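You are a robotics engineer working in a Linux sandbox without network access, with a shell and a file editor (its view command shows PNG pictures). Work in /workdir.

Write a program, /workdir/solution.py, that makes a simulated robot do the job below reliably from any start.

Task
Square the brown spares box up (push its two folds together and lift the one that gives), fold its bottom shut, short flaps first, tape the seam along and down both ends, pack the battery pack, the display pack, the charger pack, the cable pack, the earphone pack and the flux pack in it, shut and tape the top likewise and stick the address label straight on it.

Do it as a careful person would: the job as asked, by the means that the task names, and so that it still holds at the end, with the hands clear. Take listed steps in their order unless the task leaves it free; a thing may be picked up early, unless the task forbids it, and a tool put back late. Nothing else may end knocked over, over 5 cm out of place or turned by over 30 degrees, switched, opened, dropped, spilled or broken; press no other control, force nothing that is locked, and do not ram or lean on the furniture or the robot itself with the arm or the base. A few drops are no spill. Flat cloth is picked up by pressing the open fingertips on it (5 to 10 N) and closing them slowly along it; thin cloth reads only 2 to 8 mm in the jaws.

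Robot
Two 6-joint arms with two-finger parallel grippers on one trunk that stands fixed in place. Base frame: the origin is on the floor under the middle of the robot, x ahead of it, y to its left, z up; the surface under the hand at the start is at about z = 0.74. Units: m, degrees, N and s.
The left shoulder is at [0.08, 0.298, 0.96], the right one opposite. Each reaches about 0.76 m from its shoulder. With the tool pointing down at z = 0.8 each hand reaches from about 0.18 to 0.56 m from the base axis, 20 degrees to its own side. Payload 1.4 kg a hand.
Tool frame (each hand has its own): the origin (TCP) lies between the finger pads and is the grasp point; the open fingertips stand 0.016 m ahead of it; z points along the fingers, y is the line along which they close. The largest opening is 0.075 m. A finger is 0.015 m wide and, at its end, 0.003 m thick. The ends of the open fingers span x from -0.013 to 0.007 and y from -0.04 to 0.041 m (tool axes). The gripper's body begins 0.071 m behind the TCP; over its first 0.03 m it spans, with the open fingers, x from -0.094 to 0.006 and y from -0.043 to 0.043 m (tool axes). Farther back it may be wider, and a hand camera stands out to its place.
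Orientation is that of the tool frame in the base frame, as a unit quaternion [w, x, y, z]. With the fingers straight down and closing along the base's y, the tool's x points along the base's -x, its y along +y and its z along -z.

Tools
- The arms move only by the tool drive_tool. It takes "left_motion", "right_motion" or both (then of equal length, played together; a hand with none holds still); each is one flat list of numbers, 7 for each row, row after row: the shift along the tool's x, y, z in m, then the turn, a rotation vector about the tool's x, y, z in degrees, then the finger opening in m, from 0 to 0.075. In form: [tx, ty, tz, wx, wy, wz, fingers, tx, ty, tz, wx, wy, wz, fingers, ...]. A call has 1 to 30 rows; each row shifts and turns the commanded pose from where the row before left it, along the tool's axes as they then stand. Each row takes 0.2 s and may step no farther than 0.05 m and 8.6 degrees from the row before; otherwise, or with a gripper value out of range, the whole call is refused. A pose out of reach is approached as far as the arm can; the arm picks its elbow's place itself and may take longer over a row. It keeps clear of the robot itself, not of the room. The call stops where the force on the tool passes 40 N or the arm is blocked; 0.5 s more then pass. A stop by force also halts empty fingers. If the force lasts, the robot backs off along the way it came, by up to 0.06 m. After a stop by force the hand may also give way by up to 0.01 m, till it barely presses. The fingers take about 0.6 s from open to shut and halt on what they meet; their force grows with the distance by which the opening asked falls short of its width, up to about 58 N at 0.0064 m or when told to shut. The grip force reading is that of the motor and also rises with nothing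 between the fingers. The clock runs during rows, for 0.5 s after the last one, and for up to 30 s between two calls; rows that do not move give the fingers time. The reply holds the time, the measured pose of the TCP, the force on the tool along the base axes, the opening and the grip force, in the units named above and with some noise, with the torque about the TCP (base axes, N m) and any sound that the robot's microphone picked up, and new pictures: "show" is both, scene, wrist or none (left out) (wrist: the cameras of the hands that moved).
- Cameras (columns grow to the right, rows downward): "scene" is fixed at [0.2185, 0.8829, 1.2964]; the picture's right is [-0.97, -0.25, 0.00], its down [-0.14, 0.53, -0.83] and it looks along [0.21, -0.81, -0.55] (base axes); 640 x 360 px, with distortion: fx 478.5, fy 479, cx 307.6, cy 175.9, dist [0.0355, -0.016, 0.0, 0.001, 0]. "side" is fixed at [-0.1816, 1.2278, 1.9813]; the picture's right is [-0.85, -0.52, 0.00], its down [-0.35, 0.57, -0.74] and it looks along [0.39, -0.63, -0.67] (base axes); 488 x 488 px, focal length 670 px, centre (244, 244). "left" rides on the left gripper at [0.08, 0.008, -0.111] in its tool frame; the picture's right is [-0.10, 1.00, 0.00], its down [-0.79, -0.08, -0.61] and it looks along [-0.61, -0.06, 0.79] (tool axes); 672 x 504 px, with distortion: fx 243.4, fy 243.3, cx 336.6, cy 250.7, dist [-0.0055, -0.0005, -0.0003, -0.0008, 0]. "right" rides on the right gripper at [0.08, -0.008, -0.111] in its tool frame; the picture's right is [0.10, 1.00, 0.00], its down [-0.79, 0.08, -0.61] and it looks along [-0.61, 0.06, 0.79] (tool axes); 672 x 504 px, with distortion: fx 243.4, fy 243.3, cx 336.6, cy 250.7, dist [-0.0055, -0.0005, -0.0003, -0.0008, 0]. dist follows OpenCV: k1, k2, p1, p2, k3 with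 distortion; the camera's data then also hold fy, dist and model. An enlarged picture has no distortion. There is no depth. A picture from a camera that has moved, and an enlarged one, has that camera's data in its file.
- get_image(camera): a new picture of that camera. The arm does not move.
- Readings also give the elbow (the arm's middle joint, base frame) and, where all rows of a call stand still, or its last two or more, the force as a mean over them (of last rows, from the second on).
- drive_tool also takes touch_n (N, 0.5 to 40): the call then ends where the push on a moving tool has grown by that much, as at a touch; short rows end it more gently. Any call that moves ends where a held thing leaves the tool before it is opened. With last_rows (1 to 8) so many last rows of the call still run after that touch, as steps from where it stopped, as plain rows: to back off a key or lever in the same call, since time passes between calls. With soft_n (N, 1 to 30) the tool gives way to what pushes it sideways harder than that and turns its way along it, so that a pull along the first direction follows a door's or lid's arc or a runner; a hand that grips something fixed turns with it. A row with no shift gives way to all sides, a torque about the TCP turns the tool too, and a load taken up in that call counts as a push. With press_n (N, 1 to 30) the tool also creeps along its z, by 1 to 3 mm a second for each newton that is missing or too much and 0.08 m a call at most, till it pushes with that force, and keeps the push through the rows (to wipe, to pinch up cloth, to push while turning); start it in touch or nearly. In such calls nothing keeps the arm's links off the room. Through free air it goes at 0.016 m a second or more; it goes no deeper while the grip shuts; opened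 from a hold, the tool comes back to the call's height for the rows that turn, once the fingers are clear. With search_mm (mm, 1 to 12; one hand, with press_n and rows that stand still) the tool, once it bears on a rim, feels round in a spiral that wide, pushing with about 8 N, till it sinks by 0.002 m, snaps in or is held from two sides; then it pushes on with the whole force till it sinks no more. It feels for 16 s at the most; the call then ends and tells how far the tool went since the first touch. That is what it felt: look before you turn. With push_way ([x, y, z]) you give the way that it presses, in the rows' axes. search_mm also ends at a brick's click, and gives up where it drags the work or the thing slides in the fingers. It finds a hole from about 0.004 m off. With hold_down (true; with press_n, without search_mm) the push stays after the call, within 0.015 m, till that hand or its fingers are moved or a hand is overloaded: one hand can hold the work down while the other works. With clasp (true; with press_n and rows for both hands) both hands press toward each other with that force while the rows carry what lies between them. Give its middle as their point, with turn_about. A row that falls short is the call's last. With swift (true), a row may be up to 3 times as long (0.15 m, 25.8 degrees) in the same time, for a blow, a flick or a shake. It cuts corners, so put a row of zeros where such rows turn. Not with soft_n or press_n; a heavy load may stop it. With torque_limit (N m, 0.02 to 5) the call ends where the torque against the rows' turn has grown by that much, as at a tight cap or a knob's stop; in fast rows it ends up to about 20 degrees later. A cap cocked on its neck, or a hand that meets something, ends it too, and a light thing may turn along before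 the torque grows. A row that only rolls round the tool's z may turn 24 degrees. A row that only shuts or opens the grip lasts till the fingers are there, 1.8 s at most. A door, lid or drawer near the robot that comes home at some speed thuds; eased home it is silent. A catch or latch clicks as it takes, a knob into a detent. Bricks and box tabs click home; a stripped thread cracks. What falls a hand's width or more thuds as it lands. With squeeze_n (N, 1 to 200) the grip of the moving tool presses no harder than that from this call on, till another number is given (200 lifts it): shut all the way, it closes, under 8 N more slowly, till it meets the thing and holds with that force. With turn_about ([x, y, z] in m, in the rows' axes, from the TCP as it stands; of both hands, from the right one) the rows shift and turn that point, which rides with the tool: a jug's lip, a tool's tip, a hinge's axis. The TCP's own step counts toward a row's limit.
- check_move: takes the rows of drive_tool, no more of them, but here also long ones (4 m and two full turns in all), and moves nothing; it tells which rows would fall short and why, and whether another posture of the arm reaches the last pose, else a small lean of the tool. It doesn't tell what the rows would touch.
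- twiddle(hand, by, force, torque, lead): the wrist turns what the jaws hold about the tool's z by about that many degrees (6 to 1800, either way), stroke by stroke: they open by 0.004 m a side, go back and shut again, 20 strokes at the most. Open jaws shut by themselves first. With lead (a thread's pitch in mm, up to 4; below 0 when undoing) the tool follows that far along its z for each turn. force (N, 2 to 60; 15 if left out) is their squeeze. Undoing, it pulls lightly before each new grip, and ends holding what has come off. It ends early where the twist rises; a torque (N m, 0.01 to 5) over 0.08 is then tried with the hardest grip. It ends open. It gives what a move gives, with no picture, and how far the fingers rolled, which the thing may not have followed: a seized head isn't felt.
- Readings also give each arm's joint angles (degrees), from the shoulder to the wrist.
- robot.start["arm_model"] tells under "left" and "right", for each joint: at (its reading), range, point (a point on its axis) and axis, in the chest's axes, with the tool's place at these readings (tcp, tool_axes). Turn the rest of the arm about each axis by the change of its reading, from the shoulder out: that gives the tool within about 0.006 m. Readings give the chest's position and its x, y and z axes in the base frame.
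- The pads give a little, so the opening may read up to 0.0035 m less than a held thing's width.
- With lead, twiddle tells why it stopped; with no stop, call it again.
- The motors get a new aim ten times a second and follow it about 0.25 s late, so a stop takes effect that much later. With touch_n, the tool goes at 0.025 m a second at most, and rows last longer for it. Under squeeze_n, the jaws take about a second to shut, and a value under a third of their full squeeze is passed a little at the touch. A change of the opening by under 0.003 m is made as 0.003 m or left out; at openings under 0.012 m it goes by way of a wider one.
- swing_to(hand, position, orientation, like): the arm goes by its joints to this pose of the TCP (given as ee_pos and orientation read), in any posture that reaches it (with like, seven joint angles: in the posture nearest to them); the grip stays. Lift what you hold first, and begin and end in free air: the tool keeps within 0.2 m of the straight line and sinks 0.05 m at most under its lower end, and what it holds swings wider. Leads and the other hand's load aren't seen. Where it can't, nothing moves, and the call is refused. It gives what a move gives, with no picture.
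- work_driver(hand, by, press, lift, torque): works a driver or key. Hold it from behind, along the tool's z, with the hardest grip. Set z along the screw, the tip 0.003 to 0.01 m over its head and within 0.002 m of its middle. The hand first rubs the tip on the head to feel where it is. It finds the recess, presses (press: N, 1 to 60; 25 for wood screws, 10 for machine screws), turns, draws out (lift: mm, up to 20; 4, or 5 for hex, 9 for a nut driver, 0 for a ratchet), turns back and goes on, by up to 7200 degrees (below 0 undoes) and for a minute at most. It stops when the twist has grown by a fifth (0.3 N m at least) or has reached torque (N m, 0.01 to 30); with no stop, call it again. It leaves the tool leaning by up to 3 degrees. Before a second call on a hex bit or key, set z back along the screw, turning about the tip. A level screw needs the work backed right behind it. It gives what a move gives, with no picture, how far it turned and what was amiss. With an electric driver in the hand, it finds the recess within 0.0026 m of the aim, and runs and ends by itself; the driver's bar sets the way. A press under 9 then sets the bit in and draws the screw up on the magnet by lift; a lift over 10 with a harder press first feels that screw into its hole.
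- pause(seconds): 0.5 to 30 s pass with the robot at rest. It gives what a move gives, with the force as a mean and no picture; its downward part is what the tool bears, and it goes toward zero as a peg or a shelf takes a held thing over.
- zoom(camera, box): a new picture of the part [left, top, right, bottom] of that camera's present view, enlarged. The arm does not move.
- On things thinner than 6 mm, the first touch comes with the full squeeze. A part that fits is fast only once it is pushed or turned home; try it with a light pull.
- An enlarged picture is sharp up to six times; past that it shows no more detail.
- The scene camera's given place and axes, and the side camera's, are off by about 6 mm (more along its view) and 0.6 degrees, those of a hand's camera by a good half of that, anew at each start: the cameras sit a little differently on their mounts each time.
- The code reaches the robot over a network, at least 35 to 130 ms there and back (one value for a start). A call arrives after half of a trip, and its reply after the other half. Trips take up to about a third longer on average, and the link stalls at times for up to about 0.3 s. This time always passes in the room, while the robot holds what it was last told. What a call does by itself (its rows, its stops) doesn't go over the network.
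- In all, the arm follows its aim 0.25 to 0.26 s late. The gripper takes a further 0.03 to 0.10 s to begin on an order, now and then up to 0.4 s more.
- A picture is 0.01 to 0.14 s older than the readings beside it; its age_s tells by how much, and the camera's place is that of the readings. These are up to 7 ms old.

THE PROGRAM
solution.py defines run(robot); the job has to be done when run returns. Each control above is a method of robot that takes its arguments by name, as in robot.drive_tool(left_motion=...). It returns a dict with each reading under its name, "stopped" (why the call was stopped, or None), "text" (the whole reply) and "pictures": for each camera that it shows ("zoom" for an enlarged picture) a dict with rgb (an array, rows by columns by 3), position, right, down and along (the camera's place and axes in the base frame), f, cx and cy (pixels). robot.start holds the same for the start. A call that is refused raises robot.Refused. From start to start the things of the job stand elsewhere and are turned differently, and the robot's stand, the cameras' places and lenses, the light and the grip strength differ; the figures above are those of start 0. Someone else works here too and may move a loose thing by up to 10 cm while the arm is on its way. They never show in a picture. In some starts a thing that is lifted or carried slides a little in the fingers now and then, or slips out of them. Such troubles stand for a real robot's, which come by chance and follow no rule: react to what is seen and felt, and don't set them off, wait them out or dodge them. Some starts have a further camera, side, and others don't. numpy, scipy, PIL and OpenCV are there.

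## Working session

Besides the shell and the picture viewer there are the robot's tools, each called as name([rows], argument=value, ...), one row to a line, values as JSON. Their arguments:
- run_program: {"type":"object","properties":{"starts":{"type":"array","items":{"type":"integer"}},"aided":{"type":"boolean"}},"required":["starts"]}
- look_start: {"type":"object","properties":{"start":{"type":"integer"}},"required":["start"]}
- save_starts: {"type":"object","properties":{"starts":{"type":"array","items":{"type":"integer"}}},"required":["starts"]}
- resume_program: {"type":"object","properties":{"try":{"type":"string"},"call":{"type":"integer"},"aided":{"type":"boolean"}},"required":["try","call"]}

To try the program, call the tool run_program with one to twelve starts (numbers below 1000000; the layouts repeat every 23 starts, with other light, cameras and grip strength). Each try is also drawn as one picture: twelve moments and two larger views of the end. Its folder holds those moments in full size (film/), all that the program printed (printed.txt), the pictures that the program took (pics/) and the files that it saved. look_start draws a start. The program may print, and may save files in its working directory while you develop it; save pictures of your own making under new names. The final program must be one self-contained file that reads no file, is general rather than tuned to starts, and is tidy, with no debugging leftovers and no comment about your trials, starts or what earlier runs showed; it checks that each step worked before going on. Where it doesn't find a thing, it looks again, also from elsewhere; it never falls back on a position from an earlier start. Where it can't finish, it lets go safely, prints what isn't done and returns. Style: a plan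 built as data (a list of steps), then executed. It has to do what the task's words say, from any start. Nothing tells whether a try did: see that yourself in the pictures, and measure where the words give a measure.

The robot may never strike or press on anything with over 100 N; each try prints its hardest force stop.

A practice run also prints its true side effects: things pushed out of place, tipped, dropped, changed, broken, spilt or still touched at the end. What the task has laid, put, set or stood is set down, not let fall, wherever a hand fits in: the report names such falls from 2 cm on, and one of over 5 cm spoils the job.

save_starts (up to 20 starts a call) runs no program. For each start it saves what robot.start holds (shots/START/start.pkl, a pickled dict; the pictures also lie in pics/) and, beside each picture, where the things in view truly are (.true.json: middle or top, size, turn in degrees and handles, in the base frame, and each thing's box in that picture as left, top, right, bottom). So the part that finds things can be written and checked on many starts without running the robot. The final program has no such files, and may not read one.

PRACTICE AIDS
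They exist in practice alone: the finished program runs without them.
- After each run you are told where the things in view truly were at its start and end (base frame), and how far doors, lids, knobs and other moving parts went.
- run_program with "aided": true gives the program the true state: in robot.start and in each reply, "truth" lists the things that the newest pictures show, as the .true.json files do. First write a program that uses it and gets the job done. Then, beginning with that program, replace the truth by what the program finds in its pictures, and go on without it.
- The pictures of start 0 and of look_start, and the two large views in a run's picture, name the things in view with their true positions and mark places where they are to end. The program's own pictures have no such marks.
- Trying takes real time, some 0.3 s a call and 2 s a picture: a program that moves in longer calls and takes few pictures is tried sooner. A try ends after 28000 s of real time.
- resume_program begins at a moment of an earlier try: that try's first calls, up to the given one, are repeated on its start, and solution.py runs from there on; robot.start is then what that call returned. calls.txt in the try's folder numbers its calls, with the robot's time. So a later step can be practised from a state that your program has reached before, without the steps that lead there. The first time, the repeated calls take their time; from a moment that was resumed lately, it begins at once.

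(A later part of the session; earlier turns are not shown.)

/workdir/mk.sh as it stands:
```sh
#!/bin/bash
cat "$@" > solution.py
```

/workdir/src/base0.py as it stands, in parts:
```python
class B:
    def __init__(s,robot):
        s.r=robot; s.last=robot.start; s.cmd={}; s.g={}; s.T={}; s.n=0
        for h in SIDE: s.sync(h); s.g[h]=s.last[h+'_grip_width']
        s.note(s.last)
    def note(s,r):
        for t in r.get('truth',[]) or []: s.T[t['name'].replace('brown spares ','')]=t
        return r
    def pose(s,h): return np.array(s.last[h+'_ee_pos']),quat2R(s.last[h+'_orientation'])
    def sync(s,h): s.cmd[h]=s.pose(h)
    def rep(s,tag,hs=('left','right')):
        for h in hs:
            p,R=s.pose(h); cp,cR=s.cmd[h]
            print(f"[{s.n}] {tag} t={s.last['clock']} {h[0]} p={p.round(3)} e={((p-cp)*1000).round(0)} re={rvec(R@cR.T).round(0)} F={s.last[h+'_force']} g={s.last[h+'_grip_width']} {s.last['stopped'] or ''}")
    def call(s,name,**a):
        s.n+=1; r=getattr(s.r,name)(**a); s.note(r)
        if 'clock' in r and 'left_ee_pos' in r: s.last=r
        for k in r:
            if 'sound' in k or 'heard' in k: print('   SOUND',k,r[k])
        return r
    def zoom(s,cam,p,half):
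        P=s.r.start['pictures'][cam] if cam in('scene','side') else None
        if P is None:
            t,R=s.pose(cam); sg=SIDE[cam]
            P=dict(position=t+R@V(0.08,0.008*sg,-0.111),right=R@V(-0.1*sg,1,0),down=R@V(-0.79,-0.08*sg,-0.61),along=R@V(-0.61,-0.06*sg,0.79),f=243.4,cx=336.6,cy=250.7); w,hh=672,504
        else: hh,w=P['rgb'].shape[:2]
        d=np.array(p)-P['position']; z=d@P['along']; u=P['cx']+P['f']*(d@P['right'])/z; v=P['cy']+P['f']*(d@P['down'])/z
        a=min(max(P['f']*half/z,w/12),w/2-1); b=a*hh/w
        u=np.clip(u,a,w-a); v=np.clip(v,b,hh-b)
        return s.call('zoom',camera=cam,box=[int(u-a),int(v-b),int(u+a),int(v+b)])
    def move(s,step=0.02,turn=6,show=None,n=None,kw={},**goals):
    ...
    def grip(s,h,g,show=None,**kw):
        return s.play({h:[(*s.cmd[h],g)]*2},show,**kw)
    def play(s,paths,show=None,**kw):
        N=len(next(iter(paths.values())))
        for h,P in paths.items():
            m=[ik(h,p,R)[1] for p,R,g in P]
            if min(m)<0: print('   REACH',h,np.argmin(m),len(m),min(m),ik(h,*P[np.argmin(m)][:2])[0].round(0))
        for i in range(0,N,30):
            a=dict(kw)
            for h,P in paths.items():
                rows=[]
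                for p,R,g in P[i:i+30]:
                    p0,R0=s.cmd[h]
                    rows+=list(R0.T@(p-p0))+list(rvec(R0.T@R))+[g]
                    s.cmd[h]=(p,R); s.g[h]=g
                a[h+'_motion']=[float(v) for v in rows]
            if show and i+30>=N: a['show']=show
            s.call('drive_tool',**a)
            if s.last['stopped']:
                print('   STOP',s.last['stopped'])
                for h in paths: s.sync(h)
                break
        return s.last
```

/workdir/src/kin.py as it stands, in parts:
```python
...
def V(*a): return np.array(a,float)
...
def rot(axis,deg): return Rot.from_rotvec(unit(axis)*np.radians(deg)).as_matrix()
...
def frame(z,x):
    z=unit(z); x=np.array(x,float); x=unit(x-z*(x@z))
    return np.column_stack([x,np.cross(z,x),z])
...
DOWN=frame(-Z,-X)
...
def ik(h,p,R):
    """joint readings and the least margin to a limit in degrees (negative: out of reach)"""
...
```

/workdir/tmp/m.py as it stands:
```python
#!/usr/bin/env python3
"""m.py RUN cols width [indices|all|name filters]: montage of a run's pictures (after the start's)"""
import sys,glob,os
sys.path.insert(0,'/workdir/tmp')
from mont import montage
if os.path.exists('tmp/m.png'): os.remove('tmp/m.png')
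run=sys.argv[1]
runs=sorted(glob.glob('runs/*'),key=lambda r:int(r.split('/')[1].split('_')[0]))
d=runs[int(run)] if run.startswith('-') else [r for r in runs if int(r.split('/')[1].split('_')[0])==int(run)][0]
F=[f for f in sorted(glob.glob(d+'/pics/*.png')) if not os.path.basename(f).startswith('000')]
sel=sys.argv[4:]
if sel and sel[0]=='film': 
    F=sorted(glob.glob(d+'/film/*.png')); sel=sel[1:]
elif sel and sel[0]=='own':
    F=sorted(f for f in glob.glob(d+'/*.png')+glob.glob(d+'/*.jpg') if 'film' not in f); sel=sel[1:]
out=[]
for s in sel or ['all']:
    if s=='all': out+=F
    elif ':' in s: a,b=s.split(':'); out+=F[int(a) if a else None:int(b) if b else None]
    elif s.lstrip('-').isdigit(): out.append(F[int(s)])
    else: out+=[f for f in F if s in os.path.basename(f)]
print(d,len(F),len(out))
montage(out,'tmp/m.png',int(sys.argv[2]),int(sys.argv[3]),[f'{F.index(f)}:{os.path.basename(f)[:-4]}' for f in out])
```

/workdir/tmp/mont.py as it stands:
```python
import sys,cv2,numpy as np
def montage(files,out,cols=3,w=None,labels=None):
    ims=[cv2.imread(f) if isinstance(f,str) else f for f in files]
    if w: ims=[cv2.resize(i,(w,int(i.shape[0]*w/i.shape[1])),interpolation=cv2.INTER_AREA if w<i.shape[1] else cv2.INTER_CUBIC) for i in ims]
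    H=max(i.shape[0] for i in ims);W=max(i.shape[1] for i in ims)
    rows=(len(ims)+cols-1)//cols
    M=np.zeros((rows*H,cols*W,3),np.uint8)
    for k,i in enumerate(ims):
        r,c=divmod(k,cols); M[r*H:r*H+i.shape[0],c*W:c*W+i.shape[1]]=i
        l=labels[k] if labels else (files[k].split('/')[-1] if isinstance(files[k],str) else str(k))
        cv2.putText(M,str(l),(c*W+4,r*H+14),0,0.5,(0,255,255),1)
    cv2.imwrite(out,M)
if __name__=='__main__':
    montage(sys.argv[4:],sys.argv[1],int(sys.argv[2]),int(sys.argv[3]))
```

View /workdir/tmp/m.png

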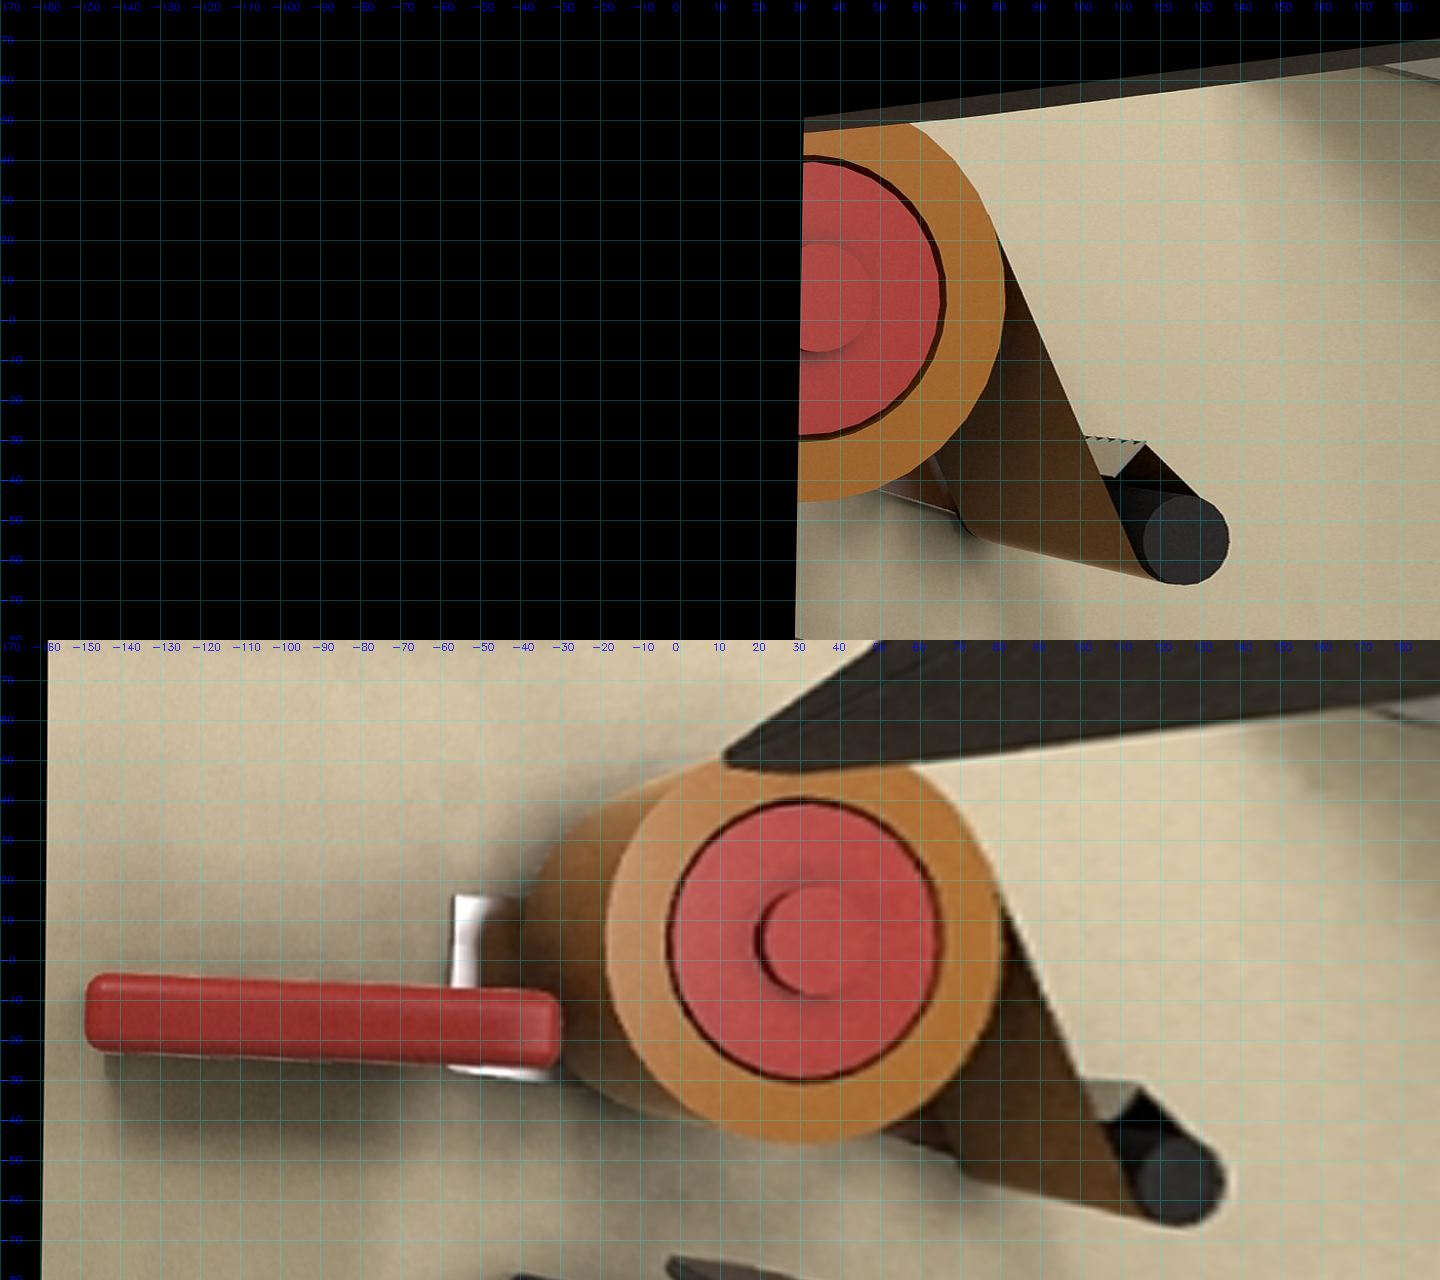

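```bash
cd /workdir; cat > tmp/a.py <<'E'
exec(open('src/kin.py').read())
ROLLER=V(0.1415,-0.0505,0)
def grasp(beta,gx=-0.07,flip=False):
    b=np.radians(beta); z=V(np.sin(b),0,-np.cos(b)); x=V(-np.cos(b),0,-np.sin(b))
    return V(gx,-0.018,-0.003),frame(z,-x if flip else x)
def gunR(d,n):
    # d: travel direction on top; n: angle of 'down' in the gun frame
    a=np.radians(n); gx=-Z*np.cos(a)+d*np.sin(a); gy=-Z*np.sin(a)-d*np.cos(a)
    return np.column_stack([gx,gy,np.cross(gx,gy)])
def tool(G,roller,Rg): return roller+Rg@(G[0]-ROLLER),Rg@G[1]
if __name__=='__main__':
 for h,flip in(('right',False),('right',True),('left',False),('left',True)):
  for beta in (0,15,30,45,55):
    G=grasp(beta,flip=flip); res=[]
    for az in range(0,360,15):
      d=V(np.cos(np.radians(az)),np.sin(np.radians(az)),0); best=(-999,)
      for cx in (0.35,0.4,0.45,0.5):
       for cy in(-0.1,-0.05,0,0.05,0.1):
        m=999
        for top in(0.84,0.915):
          for s,dz,n in((-0.122,-0.04,0),(-0.122,0.015,-5),(0,0.012,-40),(0.122,0.012,-55),(0.122,-0.04,-55),(0.122,-0.04,-30)):
            m=min(m,ik(h,*tool(G,V(cx,cy,top+dz)+s*d,gunR(d,n)))[1])
        if m>best[0]: best=(round(m),az,cx,cy)
      res.append(best)
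    print(h,flip,beta,sorted(res)[::-1][:5])
E
python3 tmp/a.py
```

```text
right False 0 [(-62, 210, 0.35, 0.1), (-62, 195, 0.35, 0.05), (-62, 180, 0.35, -0.1), (-62, 165, 0.35, -0.05), (-62, 150, 0.35, -0.1)]
right False 15 [(-11, 195, 0.35, -0.05), (-17, 180, 0.45, 0), (-19, 165, 0.5, -0.1), (-35, 150, 0.45, -0.1), (-44, 135, 0.35, -0.1)]
right False 30 [(-11, 180, 0.4, -0.05), (-18, 165, 0.45, -0.1), (-29, 195, 0.35, 0), (-29, 150, 0.5, -0.1), (-40, 135, 0.5, -0.1)]
right False 45 [(-31, 180, 0.35, 0.05), (-31, 165, 0.45, -0.05), (-34, 150, 0.5, -0.1), (-46, 120, 0.35, -0.1), (-47, 195, 0.35, -0.05)]
right False 55 [(-26, 180, 0.35, -0.1), (-43, 120, 0.35, -0.1), (-50, 135, 0.35, 0), (-51, 165, 0.4, 0.05), (-51, 150, 0.35, -0.1)]
right True 0 [(40, 135, 0.5, 0.1), (37, 120, 0.5, 0), (33, 105, 0.5, -0.05), (25, 150, 0.5, 0.1), (19, 90, 0.45, -0.1)]
right True 15 [(43, 135, 0.5, 0), (42, 150, 0.4, 0.1), (36, 165, 0.35, 0.1), (35, 120, 0.5, -0.1), (25, 105, 0.5, -0.1)]
right True 30 [(30, 150, 0.4, 0), (28, 135, 0.45, -0.1), (27, 165, 0.35, 0), (26, 120, 0.5, -0.1), (-12, 180, 0.35, -0.05)]
right True 45 [(15, 150, 0.35, -0.05), (13, 135, 0.4, -0.1), (-9, 165, 0.35, -0.1), (-41, 180, 0.35, -0.1), (-41, 120, 0.5, -0.1)]
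right True 55 [(-7, 150, 0.35, -0.1), (-22, 135, 0.4, -0.1), (-33, 165, 0.35, -0.1), (-58, 180, 0.35, -0.1), (-81, 195, 0.35, -0.1)]
left False 0 [(-62, 345, 0.35, -0.1), (-62, 135, 0.5, 0.1), (-62, 120, 0.4, 0.05), (-62, 105, 0.35, -0.1), (-62, 90, 0.35, -0.1)]
left False 15 [(-13, 105, 0.35, 0), (-16, 120, 0.5, 0.1), (-19, 90, 0.35, -0.05), (-33, 75, 0.35, -0.1), (-44, 60, 0.35, -0.1)]
left False 30 [(-14, 105, 0.4, 0.05), (-18, 90, 0.35, -0.05), (-26, 75, 0.35, -0.1), (-36, 120, 0.45, 0.1), (-37, 60, 0.35, -0.1)]
left False 45 [(-29, 105, 0.45, 0.1), (-29, 90, 0.4, 0), (-36, 75, 0.35, -0.05), (-42, 120, 0.35, 0.1), (-45, 60, 0.35, -0.1)]
left False 55 [(-38, 105, 0.35, 0.1), (-41, 120, 0.35, 0.1), (-42, 45, 0.35, 0.05), (-47, 60, 0.35, 0.1), (-48, 90, 0.4, 0)]
left True 0 [(39, 45, 0.5, -0.05), (35, 30, 0.4, -0.1), (33, 60, 0.5, 0.1), (23, 15, 0.35, -0.05), (20, 75, 0.5, 0.1)]
left True 15 [(44, 60, 0.5, -0.05), (42, 75, 0.5, 0.05), (38, 45, 0.35, -0.1), (33, 90, 0.5, 0.1), (28, 30, 0.35, -0.1)]
left True 30 [(30, 75, 0.45, 0.05), (29, 90, 0.4, 0.1), (28, 60, 0.35, -0.05), (28, 45, 0.35, -0.1), (3, 105, 0.35, 0.1)]
left True 45 [(15, 75, 0.4, 0.1), (6, 60, 0.35, 0), (1, 90, 0.35, 0.1), (-28, 45, 0.35, -0.1), (-29, 105, 0.35, 0.1)]
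left True 55 [(-14, 75, 0.35, 0.1), (-23, 90, 0.35, 0.1), (-26, 60, 0.35, 0.05), (-48, 105, 0.35, 0.1), (-73, 120, 0.35, 0.1)]
```

```bash
cd /workdir; cat >> src/base0.py <<'E'
    def err(s,h,p,R):
        m,M=s.pose(h); return np.array(p)-m,R@M.T
    def settle(s,h,p,R,it=2,**k):
        """command so that the reading comes to (p,R)"""
        for i in range(it):
            dp,dR=s.err(h,p,R); c,C=s.cmd[h]
            s.move(**{h:(c+dp,dR@C)},**k)
    def off(s,h):
        m,M=s.pose(h); c,C=s.cmd[h]; return c-m,C@M.T
ROLLER=V(0.1415,-0.0505,0)
def grasp(beta,gx=-0.07,flip=False):
    b=np.radians(beta); z=V(np.sin(b),0,-np.cos(b)); x=V(-np.cos(b),0,-np.sin(b))
    return V(gx,-0.018,-0.011),frame(z,-x if flip else x)
def gunR(d,n):
    a=np.radians(n); gx=-Z*np.cos(a)+d*np.sin(a); gy=-Z*np.sin(a)-d*np.cos(a)
    return np.column_stack([gx,gy,np.cross(gx,gy)])
def tool(G,roller,Rg): return roller+Rg@(G[0]-ROLLER),Rg@G[1]
def az(a): return V(np.cos(np.radians(a)),np.sin(np.radians(a)),0)
E
cat > exp/e3.py <<'E'
def run(robot):
    b=B(robot); H='right'
    c=V(0.489,-0.195,0.769); Rg=rot(Z,7)
    G=grasp(0); p,R=c+Rg@G[0],Rg@G[1]
    b.move(right=(p+0.08*Z,R),left=(V(0.30,0.25,0.95),DOWN))
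    b.move(right=(p,R),step=0.01); b.settle(H,p,R,1); b.grip(H,0); b.rep('grip',[H])
    b.move(right=(p+0.12*Z,R))
    c=V(0.38,-0.24,0.769); Rg=rot(Z,-75); p,R=c+Rg@G[0],Rg@G[1]
    b.move(right=(p+0.12*Z,R)); b.move(right=(p+0.06*Z,R)); b.settle(H,p+0.03*Z,R,1); b.rep('hov',[H])
    b.move(right=(p,R),step=0.006); b.rep('down',[H]); b.grip(H,0.06)
    b.move(right=(p+0.09*Z,R),show='both'); print(b.T['red tape gun'])
    t=b.T['red tape gun']; c=V(*t['centre']); Rg=rot(Z,t['yaw'])
    G=grasp(0,-0.05,True); p,R=c+Rg@G[0],Rg@G[1]
    b.move(right=(p+0.09*Z,DOWN)); b.move(right=(p+0.09*Z,R))
    b.move(right=(p,R),step=0.01); b.settle(H,p,R,1); b.grip(H,0); b.rep('grip',[H])
    b.move(right=(p+0.16*Z,R),show='both'); b.rep('lift',[H]); print(b.T['red tape gun'])
    d=az(100); r0=V(0.47,-0.22,0.752)
    P=lambda r,n: tool(G,r,gunR(d,n))
    b.move(right=P(r0+0.12*Z,-40),left=(V(0.33,0.12,0.90),frame(V(0.3,-0.5,-0.6),-Z))); b.rep('up')
    b.settle(H,*P(r0+0.03*Z,-40),2,show='both'); b.rep('hover',[H]); print(b.T['red tape gun'])
    o,O=b.off(H)
    def go(r,n,tag,**k):
        p,R=P(r,n); b.move(right=(p+o,O@R),step=0.008,turn=3,**k); b.rep(tag,[H])
        m,M=b.pose(H); Rg=M@G[1].T; print('     roller',m+Rg@(ROLLER-G[0]),'n',np.degrees(np.arctan2(-Rg[2,1],-Rg[2,0])).round(1),b.last['right_torque'],[l for l in b.last['text'].split('\n') if not l.startswith(('left','right','chest','clock'))])
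    go(r0,-40,'touch'); go(r0-0.03*Z,-40,'press'); b.zoom('scene',r0+0.04*d+0.04*Z,0.14); b.zoom('left',r0+0.04*d+0.04*Z,0.14)
    for s in(0.03,0.06,0.09): go(r0-0.03*Z+s*d,-40,'drag')
    b.zoom('scene',r0+0.04*d+0.04*Z,0.14); b.zoom('left',r0+0.04*d+0.04*Z,0.14); b.zoom('side',r0+0.04*d+0.04*Z,0.14)
    go(r0+0.03*Z+0.11*d,-40,'lift')
    b.zoom('scene',r0+0.04*d+0.04*Z,0.14); b.zoom('left',r0+0.04*d+0.04*Z,0.14); b.zoom('side',r0+0.04*d+0.04*Z,0.14)
E
./mk.sh src/kin.py src/base0.py exp/e3.py
```

```text
(no output)
```

run_program(starts=[12], aided=true)

```text
start 12: the program ran to its end; ended at 50 s after 34 calls; force stops 0; side effects: so gun is still touched; picture: runs/006_start12/film.png
truly, at the start (base frame, m): brown spares box middle [0.317, 0.166, 0.742], turned -85.0 degrees; battery pack middle [0.385, 0.516, 0.751], turned 157.0 degrees; brown spares box inside top [0.275, 0.163, 0.818], turned -85.0 degrees; display pack middle [0.605, 0.454, 0.752], turned -148.0 degrees; charger pack middle [0.411, 0.372, 0.758], turned 83.0 degrees; cable pack middle [0.555, 0.154, 0.754], turned -22.0 degrees; earphone pack middle [0.569, 0.302, 0.755], turned 152.0 degrees; flux pack middle [0.527, 0.069, 0.756], turned 2.0 degrees; address label middle [0.509, -0.354, 0.815], turned -93.0 degrees; brown spares box left bottom flap middle [0.232, 0.194, 0.748], turned to 0.0 degrees (shut 90.0, open 0.0); brown spares box left wall middle [0.314, 0.201, 0.748], turned to 2.0 degrees (shut 90.0, open 0.0); brown spares box front bottom flap middle [0.231, 0.159, 0.742], turned to 0.0 degrees (shut 90.0, open 0.0); brown spares box left top flap middle [0.396, 0.209, 0.748], turned to 0.0 degrees (shut 90.0, open 0.0); label feeder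 middle [0.535, -0.355, 0.777], turned -93.0 degrees; brown spares box front top flap middle [0.403, 0.174, 0.742], turned to 0.0 degrees (shut 90.0, open 0.0); red tape gun middle [0.489, -0.195, 0.769], turned 7.0 degrees
truly, at the end (base frame, m): brown spares box middle [0.317, 0.166, 0.742], turned -85.0 degrees; battery pack middle [0.385, 0.516, 0.751], turned 157.0 degrees; brown spares box inside top [0.275, 0.163, 0.819], turned -85.0 degrees; display pack middle [0.605, 0.454, 0.752], turned -148.0 degrees; charger pack middle [0.411, 0.372, 0.758], turned 83.0 degrees; cable pack middle [0.555, 0.154, 0.754], turned -22.0 degrees; earphone pack middle [0.569, 0.302, 0.755], turned 152.0 degrees; flux pack middle [0.527, 0.069, 0.756], turned 2.0 degrees; address label middle [0.509, -0.354, 0.815], turned -93.0 degrees; red tape gun middle [0.441, -0.068, 0.951], turned -75.0 degrees; brown spares box left wall middle [0.314, 0.201, 0.748], turned to 2.0 degrees (shut 90.0, open 0.0); brown spares box front top flap middle [0.403, 0.174, 0.742], turned to -0.0 degrees (shut 90.0, open 0.0); brown spares box back wall middle [0.33, 0.017, 0.751], turned to 178.0 degrees (shut 90.0, open 0.0); brown spares box left top flap middle [0.396, 0.209, 0.748], turned to 0.0 degrees (shut 90.0, open 0.0); brown spares box front bottom flap middle [0.231, 0.159, 0.742], turned to -0.0 degrees (shut 90.0, open 0.0); brown spares box left bottom flap middle [0.232, 0.194, 0.748], turned to 0.0 degrees (shut 90.0, open 0.0)
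truly, parts that move: brown spares box left bottom flap turns from 90 (shut) to 0 (open) degrees: 0 at the start, 0 to 0 on the way, 0 at the end; brown spares box left wall turns from 90 (shut) to 0 (open) degrees: 2 at the start, 2 to 2 on the way, 2 at the end; brown spares box front bottom flap turns from 90 (shut) to 0 (open) degrees: 0 at the start, 0 to 0 on the way, -0 at the end; brown spares box left top flap turns from 90 (shut) to 0 (open) degrees: 0 at the start, 0 to 0 on the way, 0 at the end; brown spares box front top flap turns from 90 (shut) to 0 (open) degrees: 0 at the start, 0 to 0 on the way, -0 at the end; brown spares box right top flap turns from 90 (shut) to 0 (open) degrees: -0 at the start, -0 to -0 on the way, 0 at the end; brown spares box right wall turns from 90 (shut) to 0 (open) degrees: 2 at the start, 2 to 2 on the way, 2 at the end; brown spares box right bottom flap turns from 90 (shut) to 0 (open) degrees: -0 at the start, -0 to -0 on the way, 0 at the end
'size': [0.307, 0.125, 0.058], 'yaw': -73.0, 'tilt': 0, 'foot_top_z': [0.74, 0.798], 'handles': [[0.332, -0.151, 0.769]]}
[16] grip t=31.7 r p=[ 0.344 -0.192  0.757] e=[ 1. -2.  5.] re=[-0.  0. -1.] F=[-1.0, -0.3, 2.2] g=0.0217 
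[17] lift t=34.1 r p=[ 0.34  -0.189  0.901] e=[ -4.   4. -17.] re=[1. 3. 0.] F=[-0.4, 0.7, -6.7] g=0.0217 
{'name': 'red tape gun', 'centre': [0.376, -0.227, 0.909], 'size': [0.307, 0.125, 0.058], 'yaw': -70.0, 'tilt': 3, 'foot_top_z': [0.872, 0.946], 'handles': [[0.328, -0.145, 0.913]]}
[18] up t=38.3 l p=[0.33  0.124 0.901] e=[0. 4. 1.] re=[1. 1. 2.] F=[0.6, 0.3, 1.7] g=0.075 
[18] up t=38.3 r p=[ 0.458 -0.121  1.007] e=[ -6.   1. -32.] re=[-3.  7.  2.] F=[-1.1, -0.1, -2.1] g=0.0217 
[20] hover t=40.4 r p=[ 0.466 -0.122  0.961] e=[ -0.  -2. -23.] re=[-0.  5. -0.] F=[0.2, -0.7, -0.1] g=0.0217 
{'name': 'red tape gun', 'centre': [0.462, -0.174, 0.934], 'size': [0.307, 0.125, 0.058], 'yaw': -73.0, 'tilt': 96, 'foot_top_z': [0.774, 1.093], 'handles': [[0.442, -0.102, 0.993]]}
   REACH right 5 6 -4.173213554557876 [ 38.  28. 148. -92. 117. -43.]
[21] touch t=42.0 r p=[ 0.464 -0.123  0.935] e=[ 0. -4. -7.] re=[-0.  5. -1.] F=[-0.2, -0.5, -0.6] g=0.0217 
     roller [ 0.4704 -0.2216  0.7675] n -39.9 [0.23, 0.09, -0.01] []
   REACH right 3 4 -12.169983254477543 [  38.   37.  147. -100.  117.  -43.]
[22] press t=43.0 r p=[ 0.464 -0.123  0.93 ] e=[-0. -3. 18.] re=[-0.  5. -1.] F=[-0.3, -0.6, -0.7] g=0.0217 
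     roller [ 0.4689 -0.2223  0.7628] n -40.2 [0.27, 0.07, -0.03] []
   REACH right 0 4 -11.598531165481802 [  39.   37.  146. -100.  119.  -44.]
[25] drag t=44.6 r p=[ 0.456 -0.092  0.934] e=[-3. -2. 21.] re=[1. 5. 0.] F=[-3.0, -2.4, -2.0] g=0.0217 
     roller [ 0.4653 -0.1889  0.765 ] n -39.4 [0.36, 0.03, 0.02] []
   REACH right 0 4 -9.146819550732872 [ 44.  38. 143. -97. 123. -44.]
[26] drag t=46.1 r p=[ 0.452 -0.064  0.937] e=[-2. -4. 24.] re=[1. 4. 0.] F=[-1.6, -3.3, -0.6] g=0.0217 
     roller [ 0.4637 -0.1595  0.7674] n -39.1 [0.42, -0.03, 0.02] []
   REACH right 0 4 -6.471595196776292 [ 48.  39. 138. -94. 128. -45.]
[27] drag t=47.5 r p=[ 0.447 -0.035  0.939] e=[-1. -4. 26.] re=[1. 3. 0.] F=[-1.8, -3.4, -1.7] g=0.0217 
     roller [ 0.4596 -0.1295  0.7693] n -39.1 [0.42, -0.04, 0.03] []
   REACH right 0 8 -2.577788674847028 [ 51.  39. 135. -91. 131. -45.]
[31] lift t=50.1 r p=[ 0.446 -0.015  0.979] e=[ 1. -4.  7.] re=[-1.  4. -0.] F=[-0.2, -0.9, -8.0] g=0.0217 
     roller [ 0.4556 -0.1146  0.8123] n -40.5 [0.41, 0.0, 0.04] []
```

```bash
cd /workdir; tmp/m.py -1 4 480 all
```

```text
runs/006_start12 16 16
```

View /workdir/tmp/m.png

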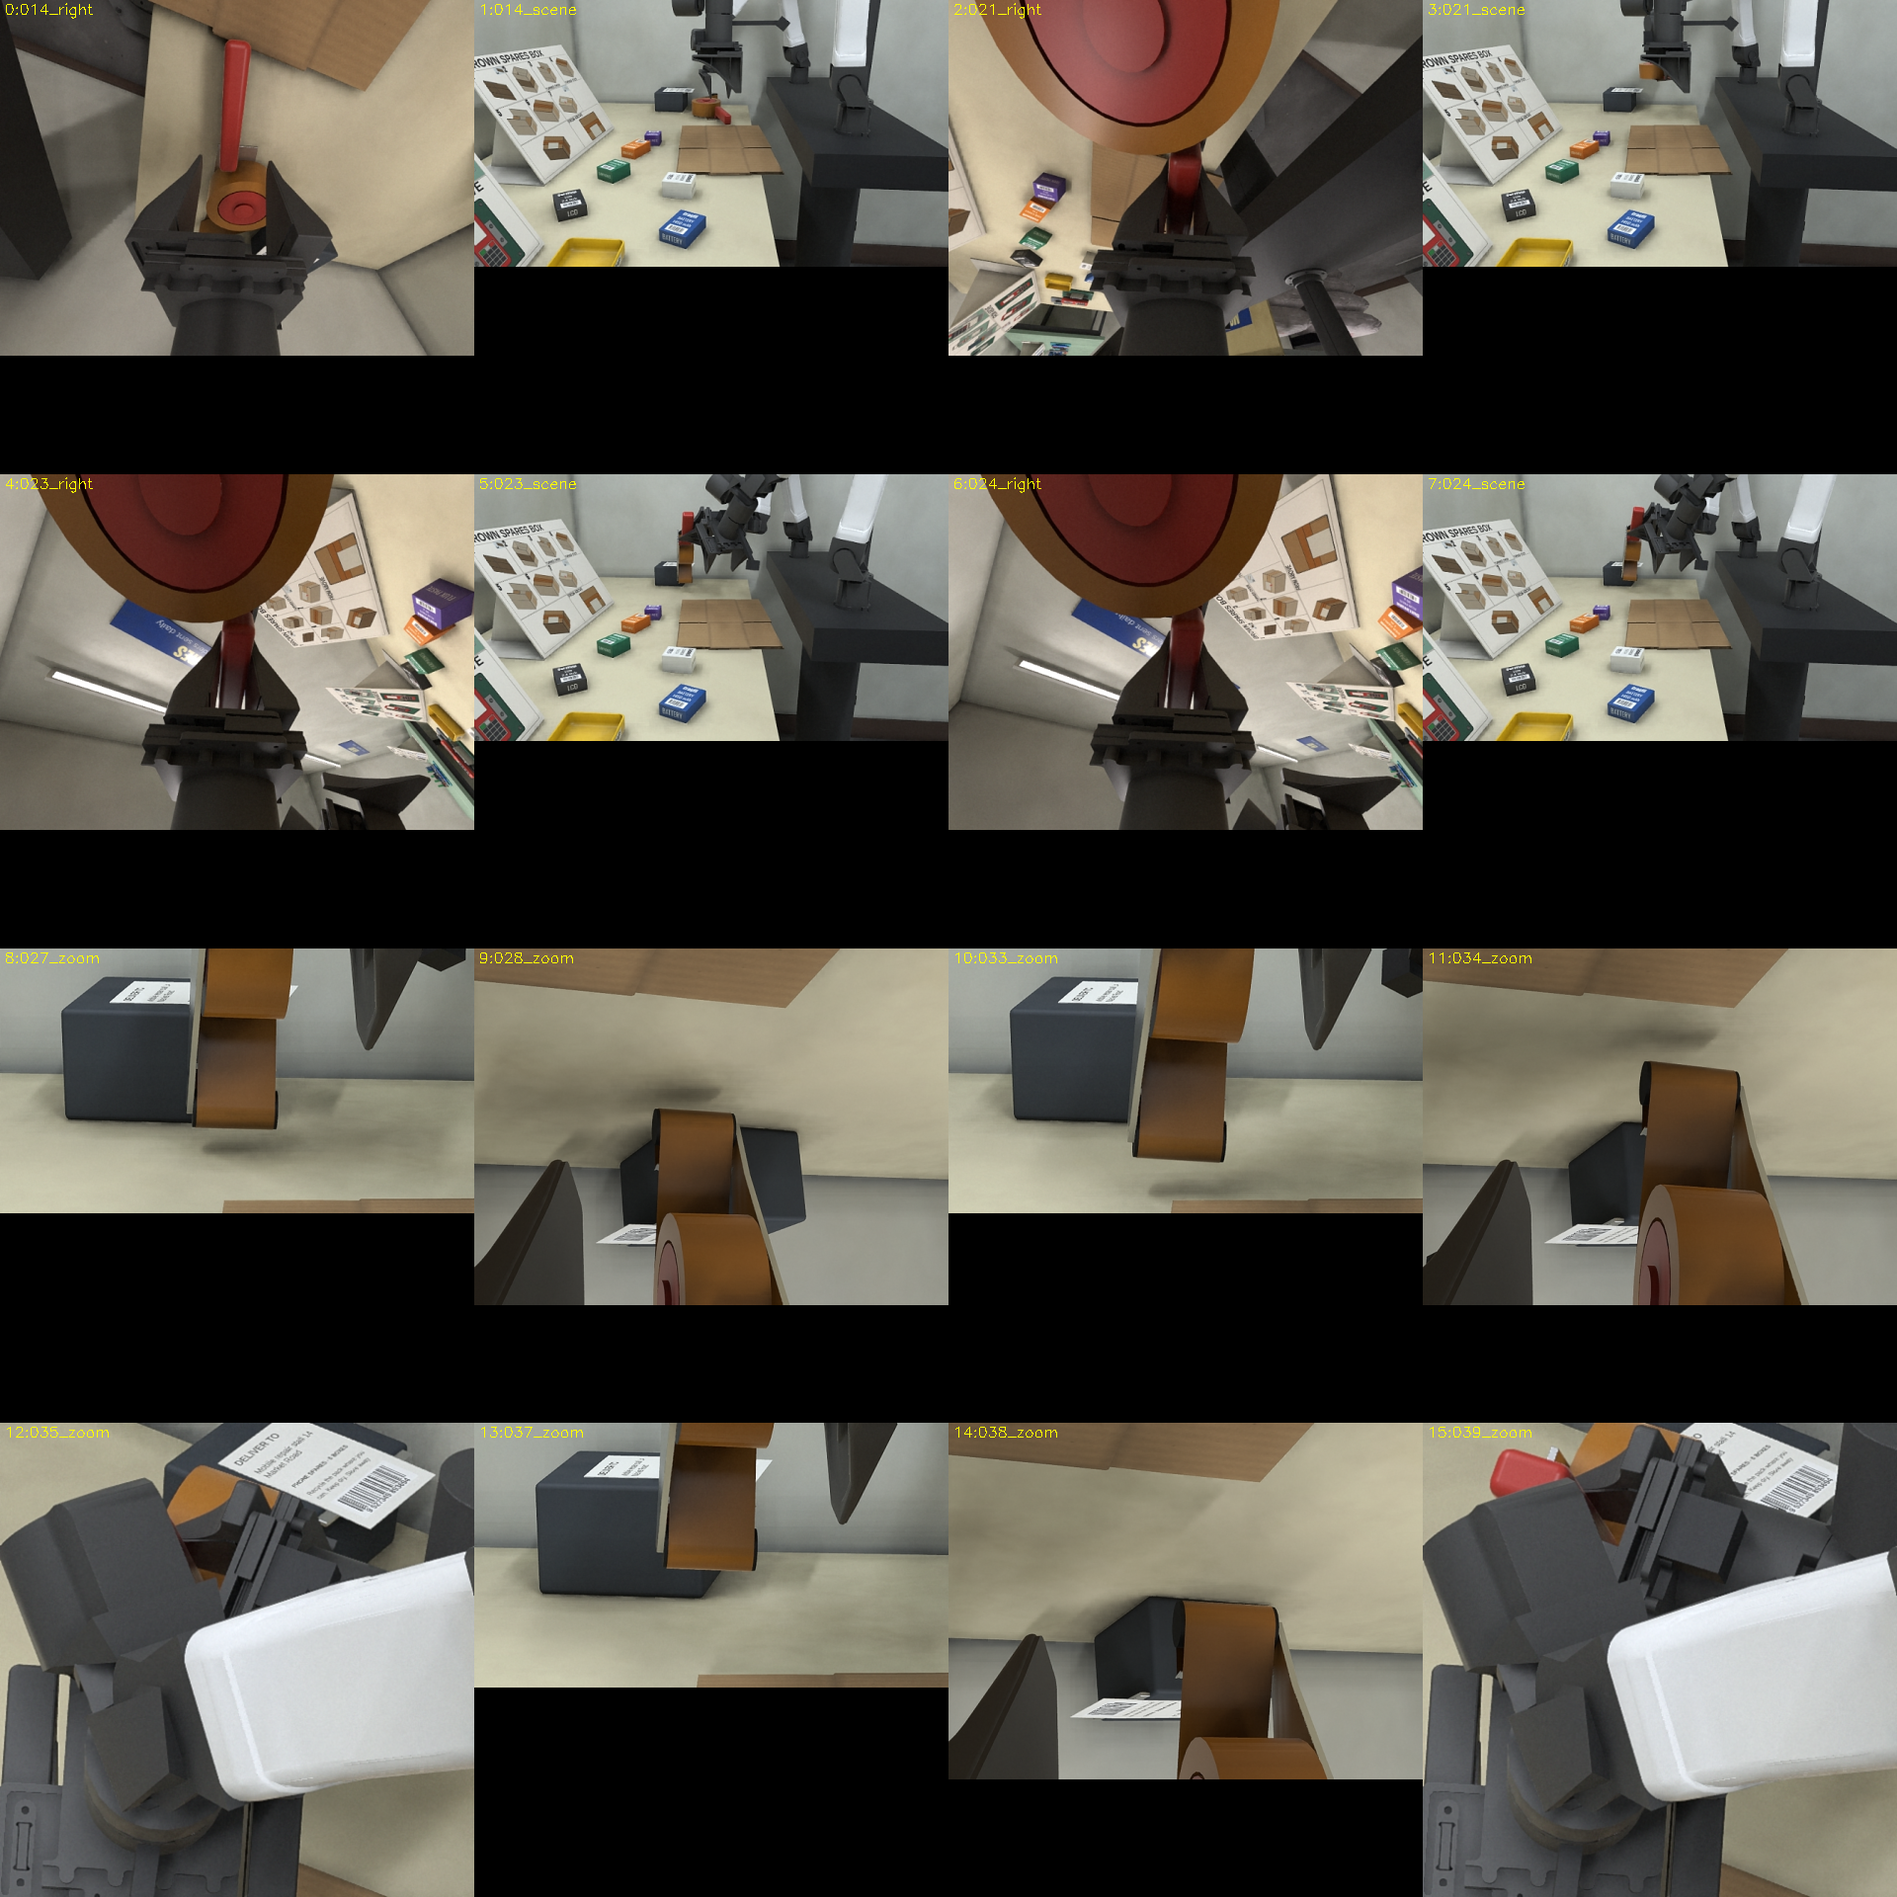

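```bash
cd /workdir; python3 - <<'E'
s=open('src/base0.py').read()
s=s.replace("""        s.note(s.last)
""","""        s.note(s.last)
        s.hist=[]
        if RESUME:
            st=RESUME; s.n=st['n']; s.g=st['g']; s.cmd={h:(np.array(p),np.array(R)) for h,(p,R) in st['cmd'].items()}; s.T={**st['T'],**s.T}
            s.fixed=st['fixed']
            if 'clock' not in s.last: s.last=st['last']
        else: s.fixed={c:{k:(v.tolist() if k!='rgb' and hasattr(v,'tolist') else v) for k,v in P.items() if k!='rgb'} for c,P in robot.start['pictures'].items()}
    def save(s):
        with open('state.jsonl','a') as f: f.write(json.dumps(dict(n=s.n,g=s.g,cmd={h:(p.tolist(),R.tolist()) for h,(p,R) in s.cmd.items()},T=s.T,fixed=s.fixed,last={k:v for k,v in s.last.items() if k not in('pictures','text','truth','arm_model')}))+'\\n')
""")
s=s.replace("""        for k in r:
            if 'sound' in k or 'heard' in k: print('   SOUND',k,r[k])
""","""        if name!='zoom':
            ex=[l for l in r['text'].split('\\n') if not l.startswith(('left','right','chest','clock'))]
            if ex: print('   TEXT',ex)
        s.save()
""")
s=s.replace("P=s.r.start['pictures'][cam] if cam in('scene','side') else None","P={k:np.array(v) for k,v in s.fixed[cam].items()} if cam in('scene','side') else None")
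s=s.replace("else: hh,w=P['rgb'].shape[:2]","else: hh,w=(360,640) if cam=='scene' else (488,488)")
s=s.replace("                for h in paths: s.sync(h)\n","                for h in paths: s.sync(h)\n                s.save()\n")
open('src/base0.py','w').write(s)
E
cat > mk.py <<'E'
#!/usr/bin/env python3
"""mk.py [-r RUN CALL] files..."""
import sys,glob,json
a=sys.argv[1:]; res=None
if a[0]=='-r':
    d=[r for r in glob.glob('runs/*') if int(r.split('/')[1].split('_')[0])==int(a[1])][0]
    res=[s for s in map(json.loads,open(d+'/state.jsonl')) if s['n']==int(a[2])][-1]; a=a[3:]; print(d)
open('solution.py','w').write(f'RESUME={res!r}\n'+''.join(open(f).read() for f in a))
E
chmod +x mk.py
python3 - <<'E'
s=open('/workdir/exp/e3.py').read()
s=s.replace("r0=V(0.47,-0.22,0.752)","r0=V(0.56,-0.22,0.752)").replace(",show='both'","").replace("b.move(right=(p+0.09*Z,R)); print(b.T['red tape gun'])","b.move(right=(p+0.09*Z,R),show='wrist')").replace("; print(b.T['red tape gun'])","")
s=s.replace("left=(V(0.33,0.12,0.90),frame(V(0.3,-0.5,-0.6),-Z))","left=(V(0.40,0.10,0.86),frame(V(0.3,-0.3,-0.6),-Z))")
s=s.replace("; b.zoom('side',r0+0.04*d+0.04*Z,0.14)","").replace(",[l for l in b.last['text'].split('\\n') if not l.startswith(('left','right','chest','clock'))]","")
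open('/workdir/exp/e3.py','w').write(s)
E
./mk.py src/kin.py src/base0.py exp/e3.py
```

```text
(no output)
```

run_program(starts=[12], aided=true)

```text
start 12: the program ran to its end; ended at 51 s after 32 calls; force stops 0; side effects: so gun is still touched; picture: runs/007_start12/film.png
truly, at the start (base frame, m): brown spares box middle [0.317, 0.166, 0.742], turned -85.0 degrees; battery pack middle [0.385, 0.516, 0.751], turned 157.0 degrees; brown spares box inside top [0.275, 0.163, 0.818], turned -85.0 degrees; display pack middle [0.605, 0.454, 0.752], turned -148.0 degrees; charger pack middle [0.411, 0.372, 0.758], turned 83.0 degrees; cable pack middle [0.555, 0.154, 0.754], turned -22.0 degrees; earphone pack middle [0.569, 0.302, 0.755], turned 152.0 degrees; flux pack middle [0.527, 0.069, 0.756], turned 2.0 degrees; address label middle [0.509, -0.354, 0.815], turned -93.0 degrees; brown spares box left bottom flap middle [0.232, 0.194, 0.748], turned to 0.0 degrees (shut 90.0, open 0.0); brown spares box left wall middle [0.314, 0.201, 0.748], turned to 2.0 degrees (shut 90.0, open 0.0); brown spares box front bottom flap middle [0.231, 0.159, 0.742], turned to 0.0 degrees (shut 90.0, open 0.0); brown spares box left top flap middle [0.396, 0.209, 0.748], turned to 0.0 degrees (shut 90.0, open 0.0); label feeder middle [0.535, -0.355, 0.777], turned -93.0 degrees; brown spares box front top flap middle [0.403, 0.174, 0.742], turned to 0.0 degrees (shut 90.0, open 0.0); red tape gun middle [0.489, -0.195, 0.769], turned 7.0 degrees
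truly, at the end (base frame, m): brown spares box middle [0.317, 0.166, 0.742], turned -85.0 degrees; battery pack middle [0.385, 0.516, 0.751], turned 157.0 degrees; brown spares box inside top [0.275, 0.163, 0.819], turned -85.0 degrees; display pack middle [0.605, 0.454, 0.752], turned -148.0 degrees; charger pack middle [0.411, 0.372, 0.758], turned 83.0 degrees; cable pack middle [0.555, 0.154, 0.754], turned -22.0 degrees; earphone pack middle [0.569, 0.302, 0.755], turned 152.0 degrees; flux pack middle [0.527, 0.069, 0.756], turned 2.0 degrees; address label middle [0.509, -0.354, 0.815], turned -93.0 degrees; red tape gun middle [0.526, -0.066, 0.913], turned -76.0 degrees; brown spares box back top flap middle [0.416, 0.025, 0.751], turned to 0.0 degrees (shut 90.0, open 0.0); brown spares box front top flap middle [0.403, 0.174, 0.742], turned to -0.0 degrees (shut 90.0, open 0.0); brown spares box left top flap middle [0.396, 0.209, 0.748], turned to 0.0 degrees (shut 90.0, open 0.0); brown spares box back wall middle [0.33, 0.017, 0.751], turned to 178.0 degrees (shut 90.0, open 0.0); brown spares box left wall middle [0.314, 0.201, 0.748], turned to 2.0 degrees (shut 90.0, open 0.0); brown spares box back bottom flap middle [0.244, 0.01, 0.751], turned to 0.0 degrees (shut 90.0, open 0.0)
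truly, parts that move: brown spares box left bottom flap turns from 90 (shut) to 0 (open) degrees: 0 at the start, 0 to 0 on the way, 0 at the end; brown spares box left wall turns from 90 (shut) to 0 (open) degrees: 2 at the start, 2 to 2 on the way, 2 at the end; brown spares box front bottom flap turns from 90 (shut) to 0 (open) degrees: 0 at the start, 0 to 0 on the way, -0 at the end; brown spares box left top flap turns from 90 (shut) to 0 (open) degrees: 0 at the start, 0 to 0 on the way, 0 at the end; brown spares box front top flap turns from 90 (shut) to 0 (open) degrees: 0 at the start, 0 to 0 on the way, -0 at the end; brown spares box right top flap turns from 90 (shut) to 0 (open) degrees: -0 at the start, -0 to -0 on the way, 0 at the end; brown spares box right wall turns from 90 (shut) to 0 (open) degrees: 2 at the start, 2 to 2 on the way, 2 at the end; brown spares box right bottom flap turns from 90 (shut) to 0 (open) degrees: -0 at the start, -0 to -0 on the way, 0 at the end
[4] grip t=7.2 r p=[ 0.425 -0.22   0.758] e=[7. 0. 9.] re=[ 0. -1. -0.] F=[-0.7, -0.5, 3.8] g=0.0221 
[8] hov t=14.9 r p=[ 0.344 -0.175  0.789] e=[-12.   0.  -0.] re=[ 1.  3. -0.] F=[0.4, -0.5, -2.3] g=0.0217 
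[9] down t=16.7 r p=[ 0.341 -0.179  0.762] e=[-3. -2.  4.] re=[-0.  1. -0.] F=[0.0, 0.5, 1.4] g=0.0217 
[16] grip t=31.7 r p=[ 0.344 -0.192  0.757] e=[ 1. -2.  5.] re=[-0.  0. -1.] F=[-1.0, -0.3, 2.2] g=0.0217 
[17] lift t=34.1 r p=[ 0.34  -0.189  0.901] e=[ -4.   4. -17.] re=[1. 3. 0.] F=[-0.4, 0.7, -6.7] g=0.0217 
[18] up t=38.4 l p=[0.402 0.102 0.867] e=[2. 2. 7.] re=[ 0. -0.  2.] F=[0.0, 0.8, 2.3] g=0.075 
[18] up t=38.4 r p=[ 0.542 -0.125  0.99 ] e=[-12.  -4. -49.] re=[-3.  9.  1.] F=[-3.8, -1.6, -3.7] g=0.0217 
[20] hover t=40.4 r p=[ 0.556 -0.124  0.957] e=[ -1.  -4. -34.] re=[-0.  7. -0.] F=[0.5, -0.3, -2.0] g=0.0217 
[21] touch t=42.0 r p=[ 0.552 -0.122  0.924] e=[ -2.  -5. -30.] re=[-0.  6. -1.] F=[0.2, 0.6, -1.8] g=0.0217 
     roller [ 0.5602 -0.221   0.7564] n -40.1 [0.28, 0.09, -0.07]
[22] press t=43.4 r p=[ 0.552 -0.124  0.909] e=[ -3.  -6. -15.] re=[-1.  4. -1.] F=[-1.8, -1.4, 1.1] g=0.0217 
     roller [ 0.5675 -0.2244  0.7434] n -41.4 [0.02, 0.16, -0.04]
[25] drag t=45.1 r p=[ 0.545 -0.092  0.91 ] e=[ -4.  -4. -14.] re=[-1.  3.  1.] F=[-2.7, -2.0, -0.6] g=0.0217 
     roller [ 0.5652 -0.1916  0.744 ] n -41.2 [0.17, -0.05, 0.02]
[26] drag t=46.5 r p=[ 0.541 -0.064  0.911] e=[ -3.  -5. -12.] re=[0. 2. 0.] F=[-3.4, -2.6, 0.6] g=0.0217 
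     roller [ 0.5625 -0.1616  0.7446] n -40.7 [0.21, -0.12, 0.05]
[27] drag t=47.9 r p=[ 0.536 -0.033  0.912] e=[ -3.  -4. -12.] re=[0. 2. 0.] F=[-1.7, -2.8, -0.2] g=0.0217 
     roller [ 0.5575 -0.1312  0.7453] n -40.7 [0.21, -0.12, 0.03]
[30] lift t=50.4 r p=[ 0.532 -0.016  0.935] e=[ -3.  -7. -49.] re=[-3.  5.  0.] F=[-0.1, -0.5, -7.9] g=0.0217 
     roller [ 0.5452 -0.1215  0.7723] n -42.8 [0.33, -0.02, 0.01]
```

```bash
cd /workdir; tmp/m.py -1 3 440 zoom
```

```text
runs/007_start12 7 6
```

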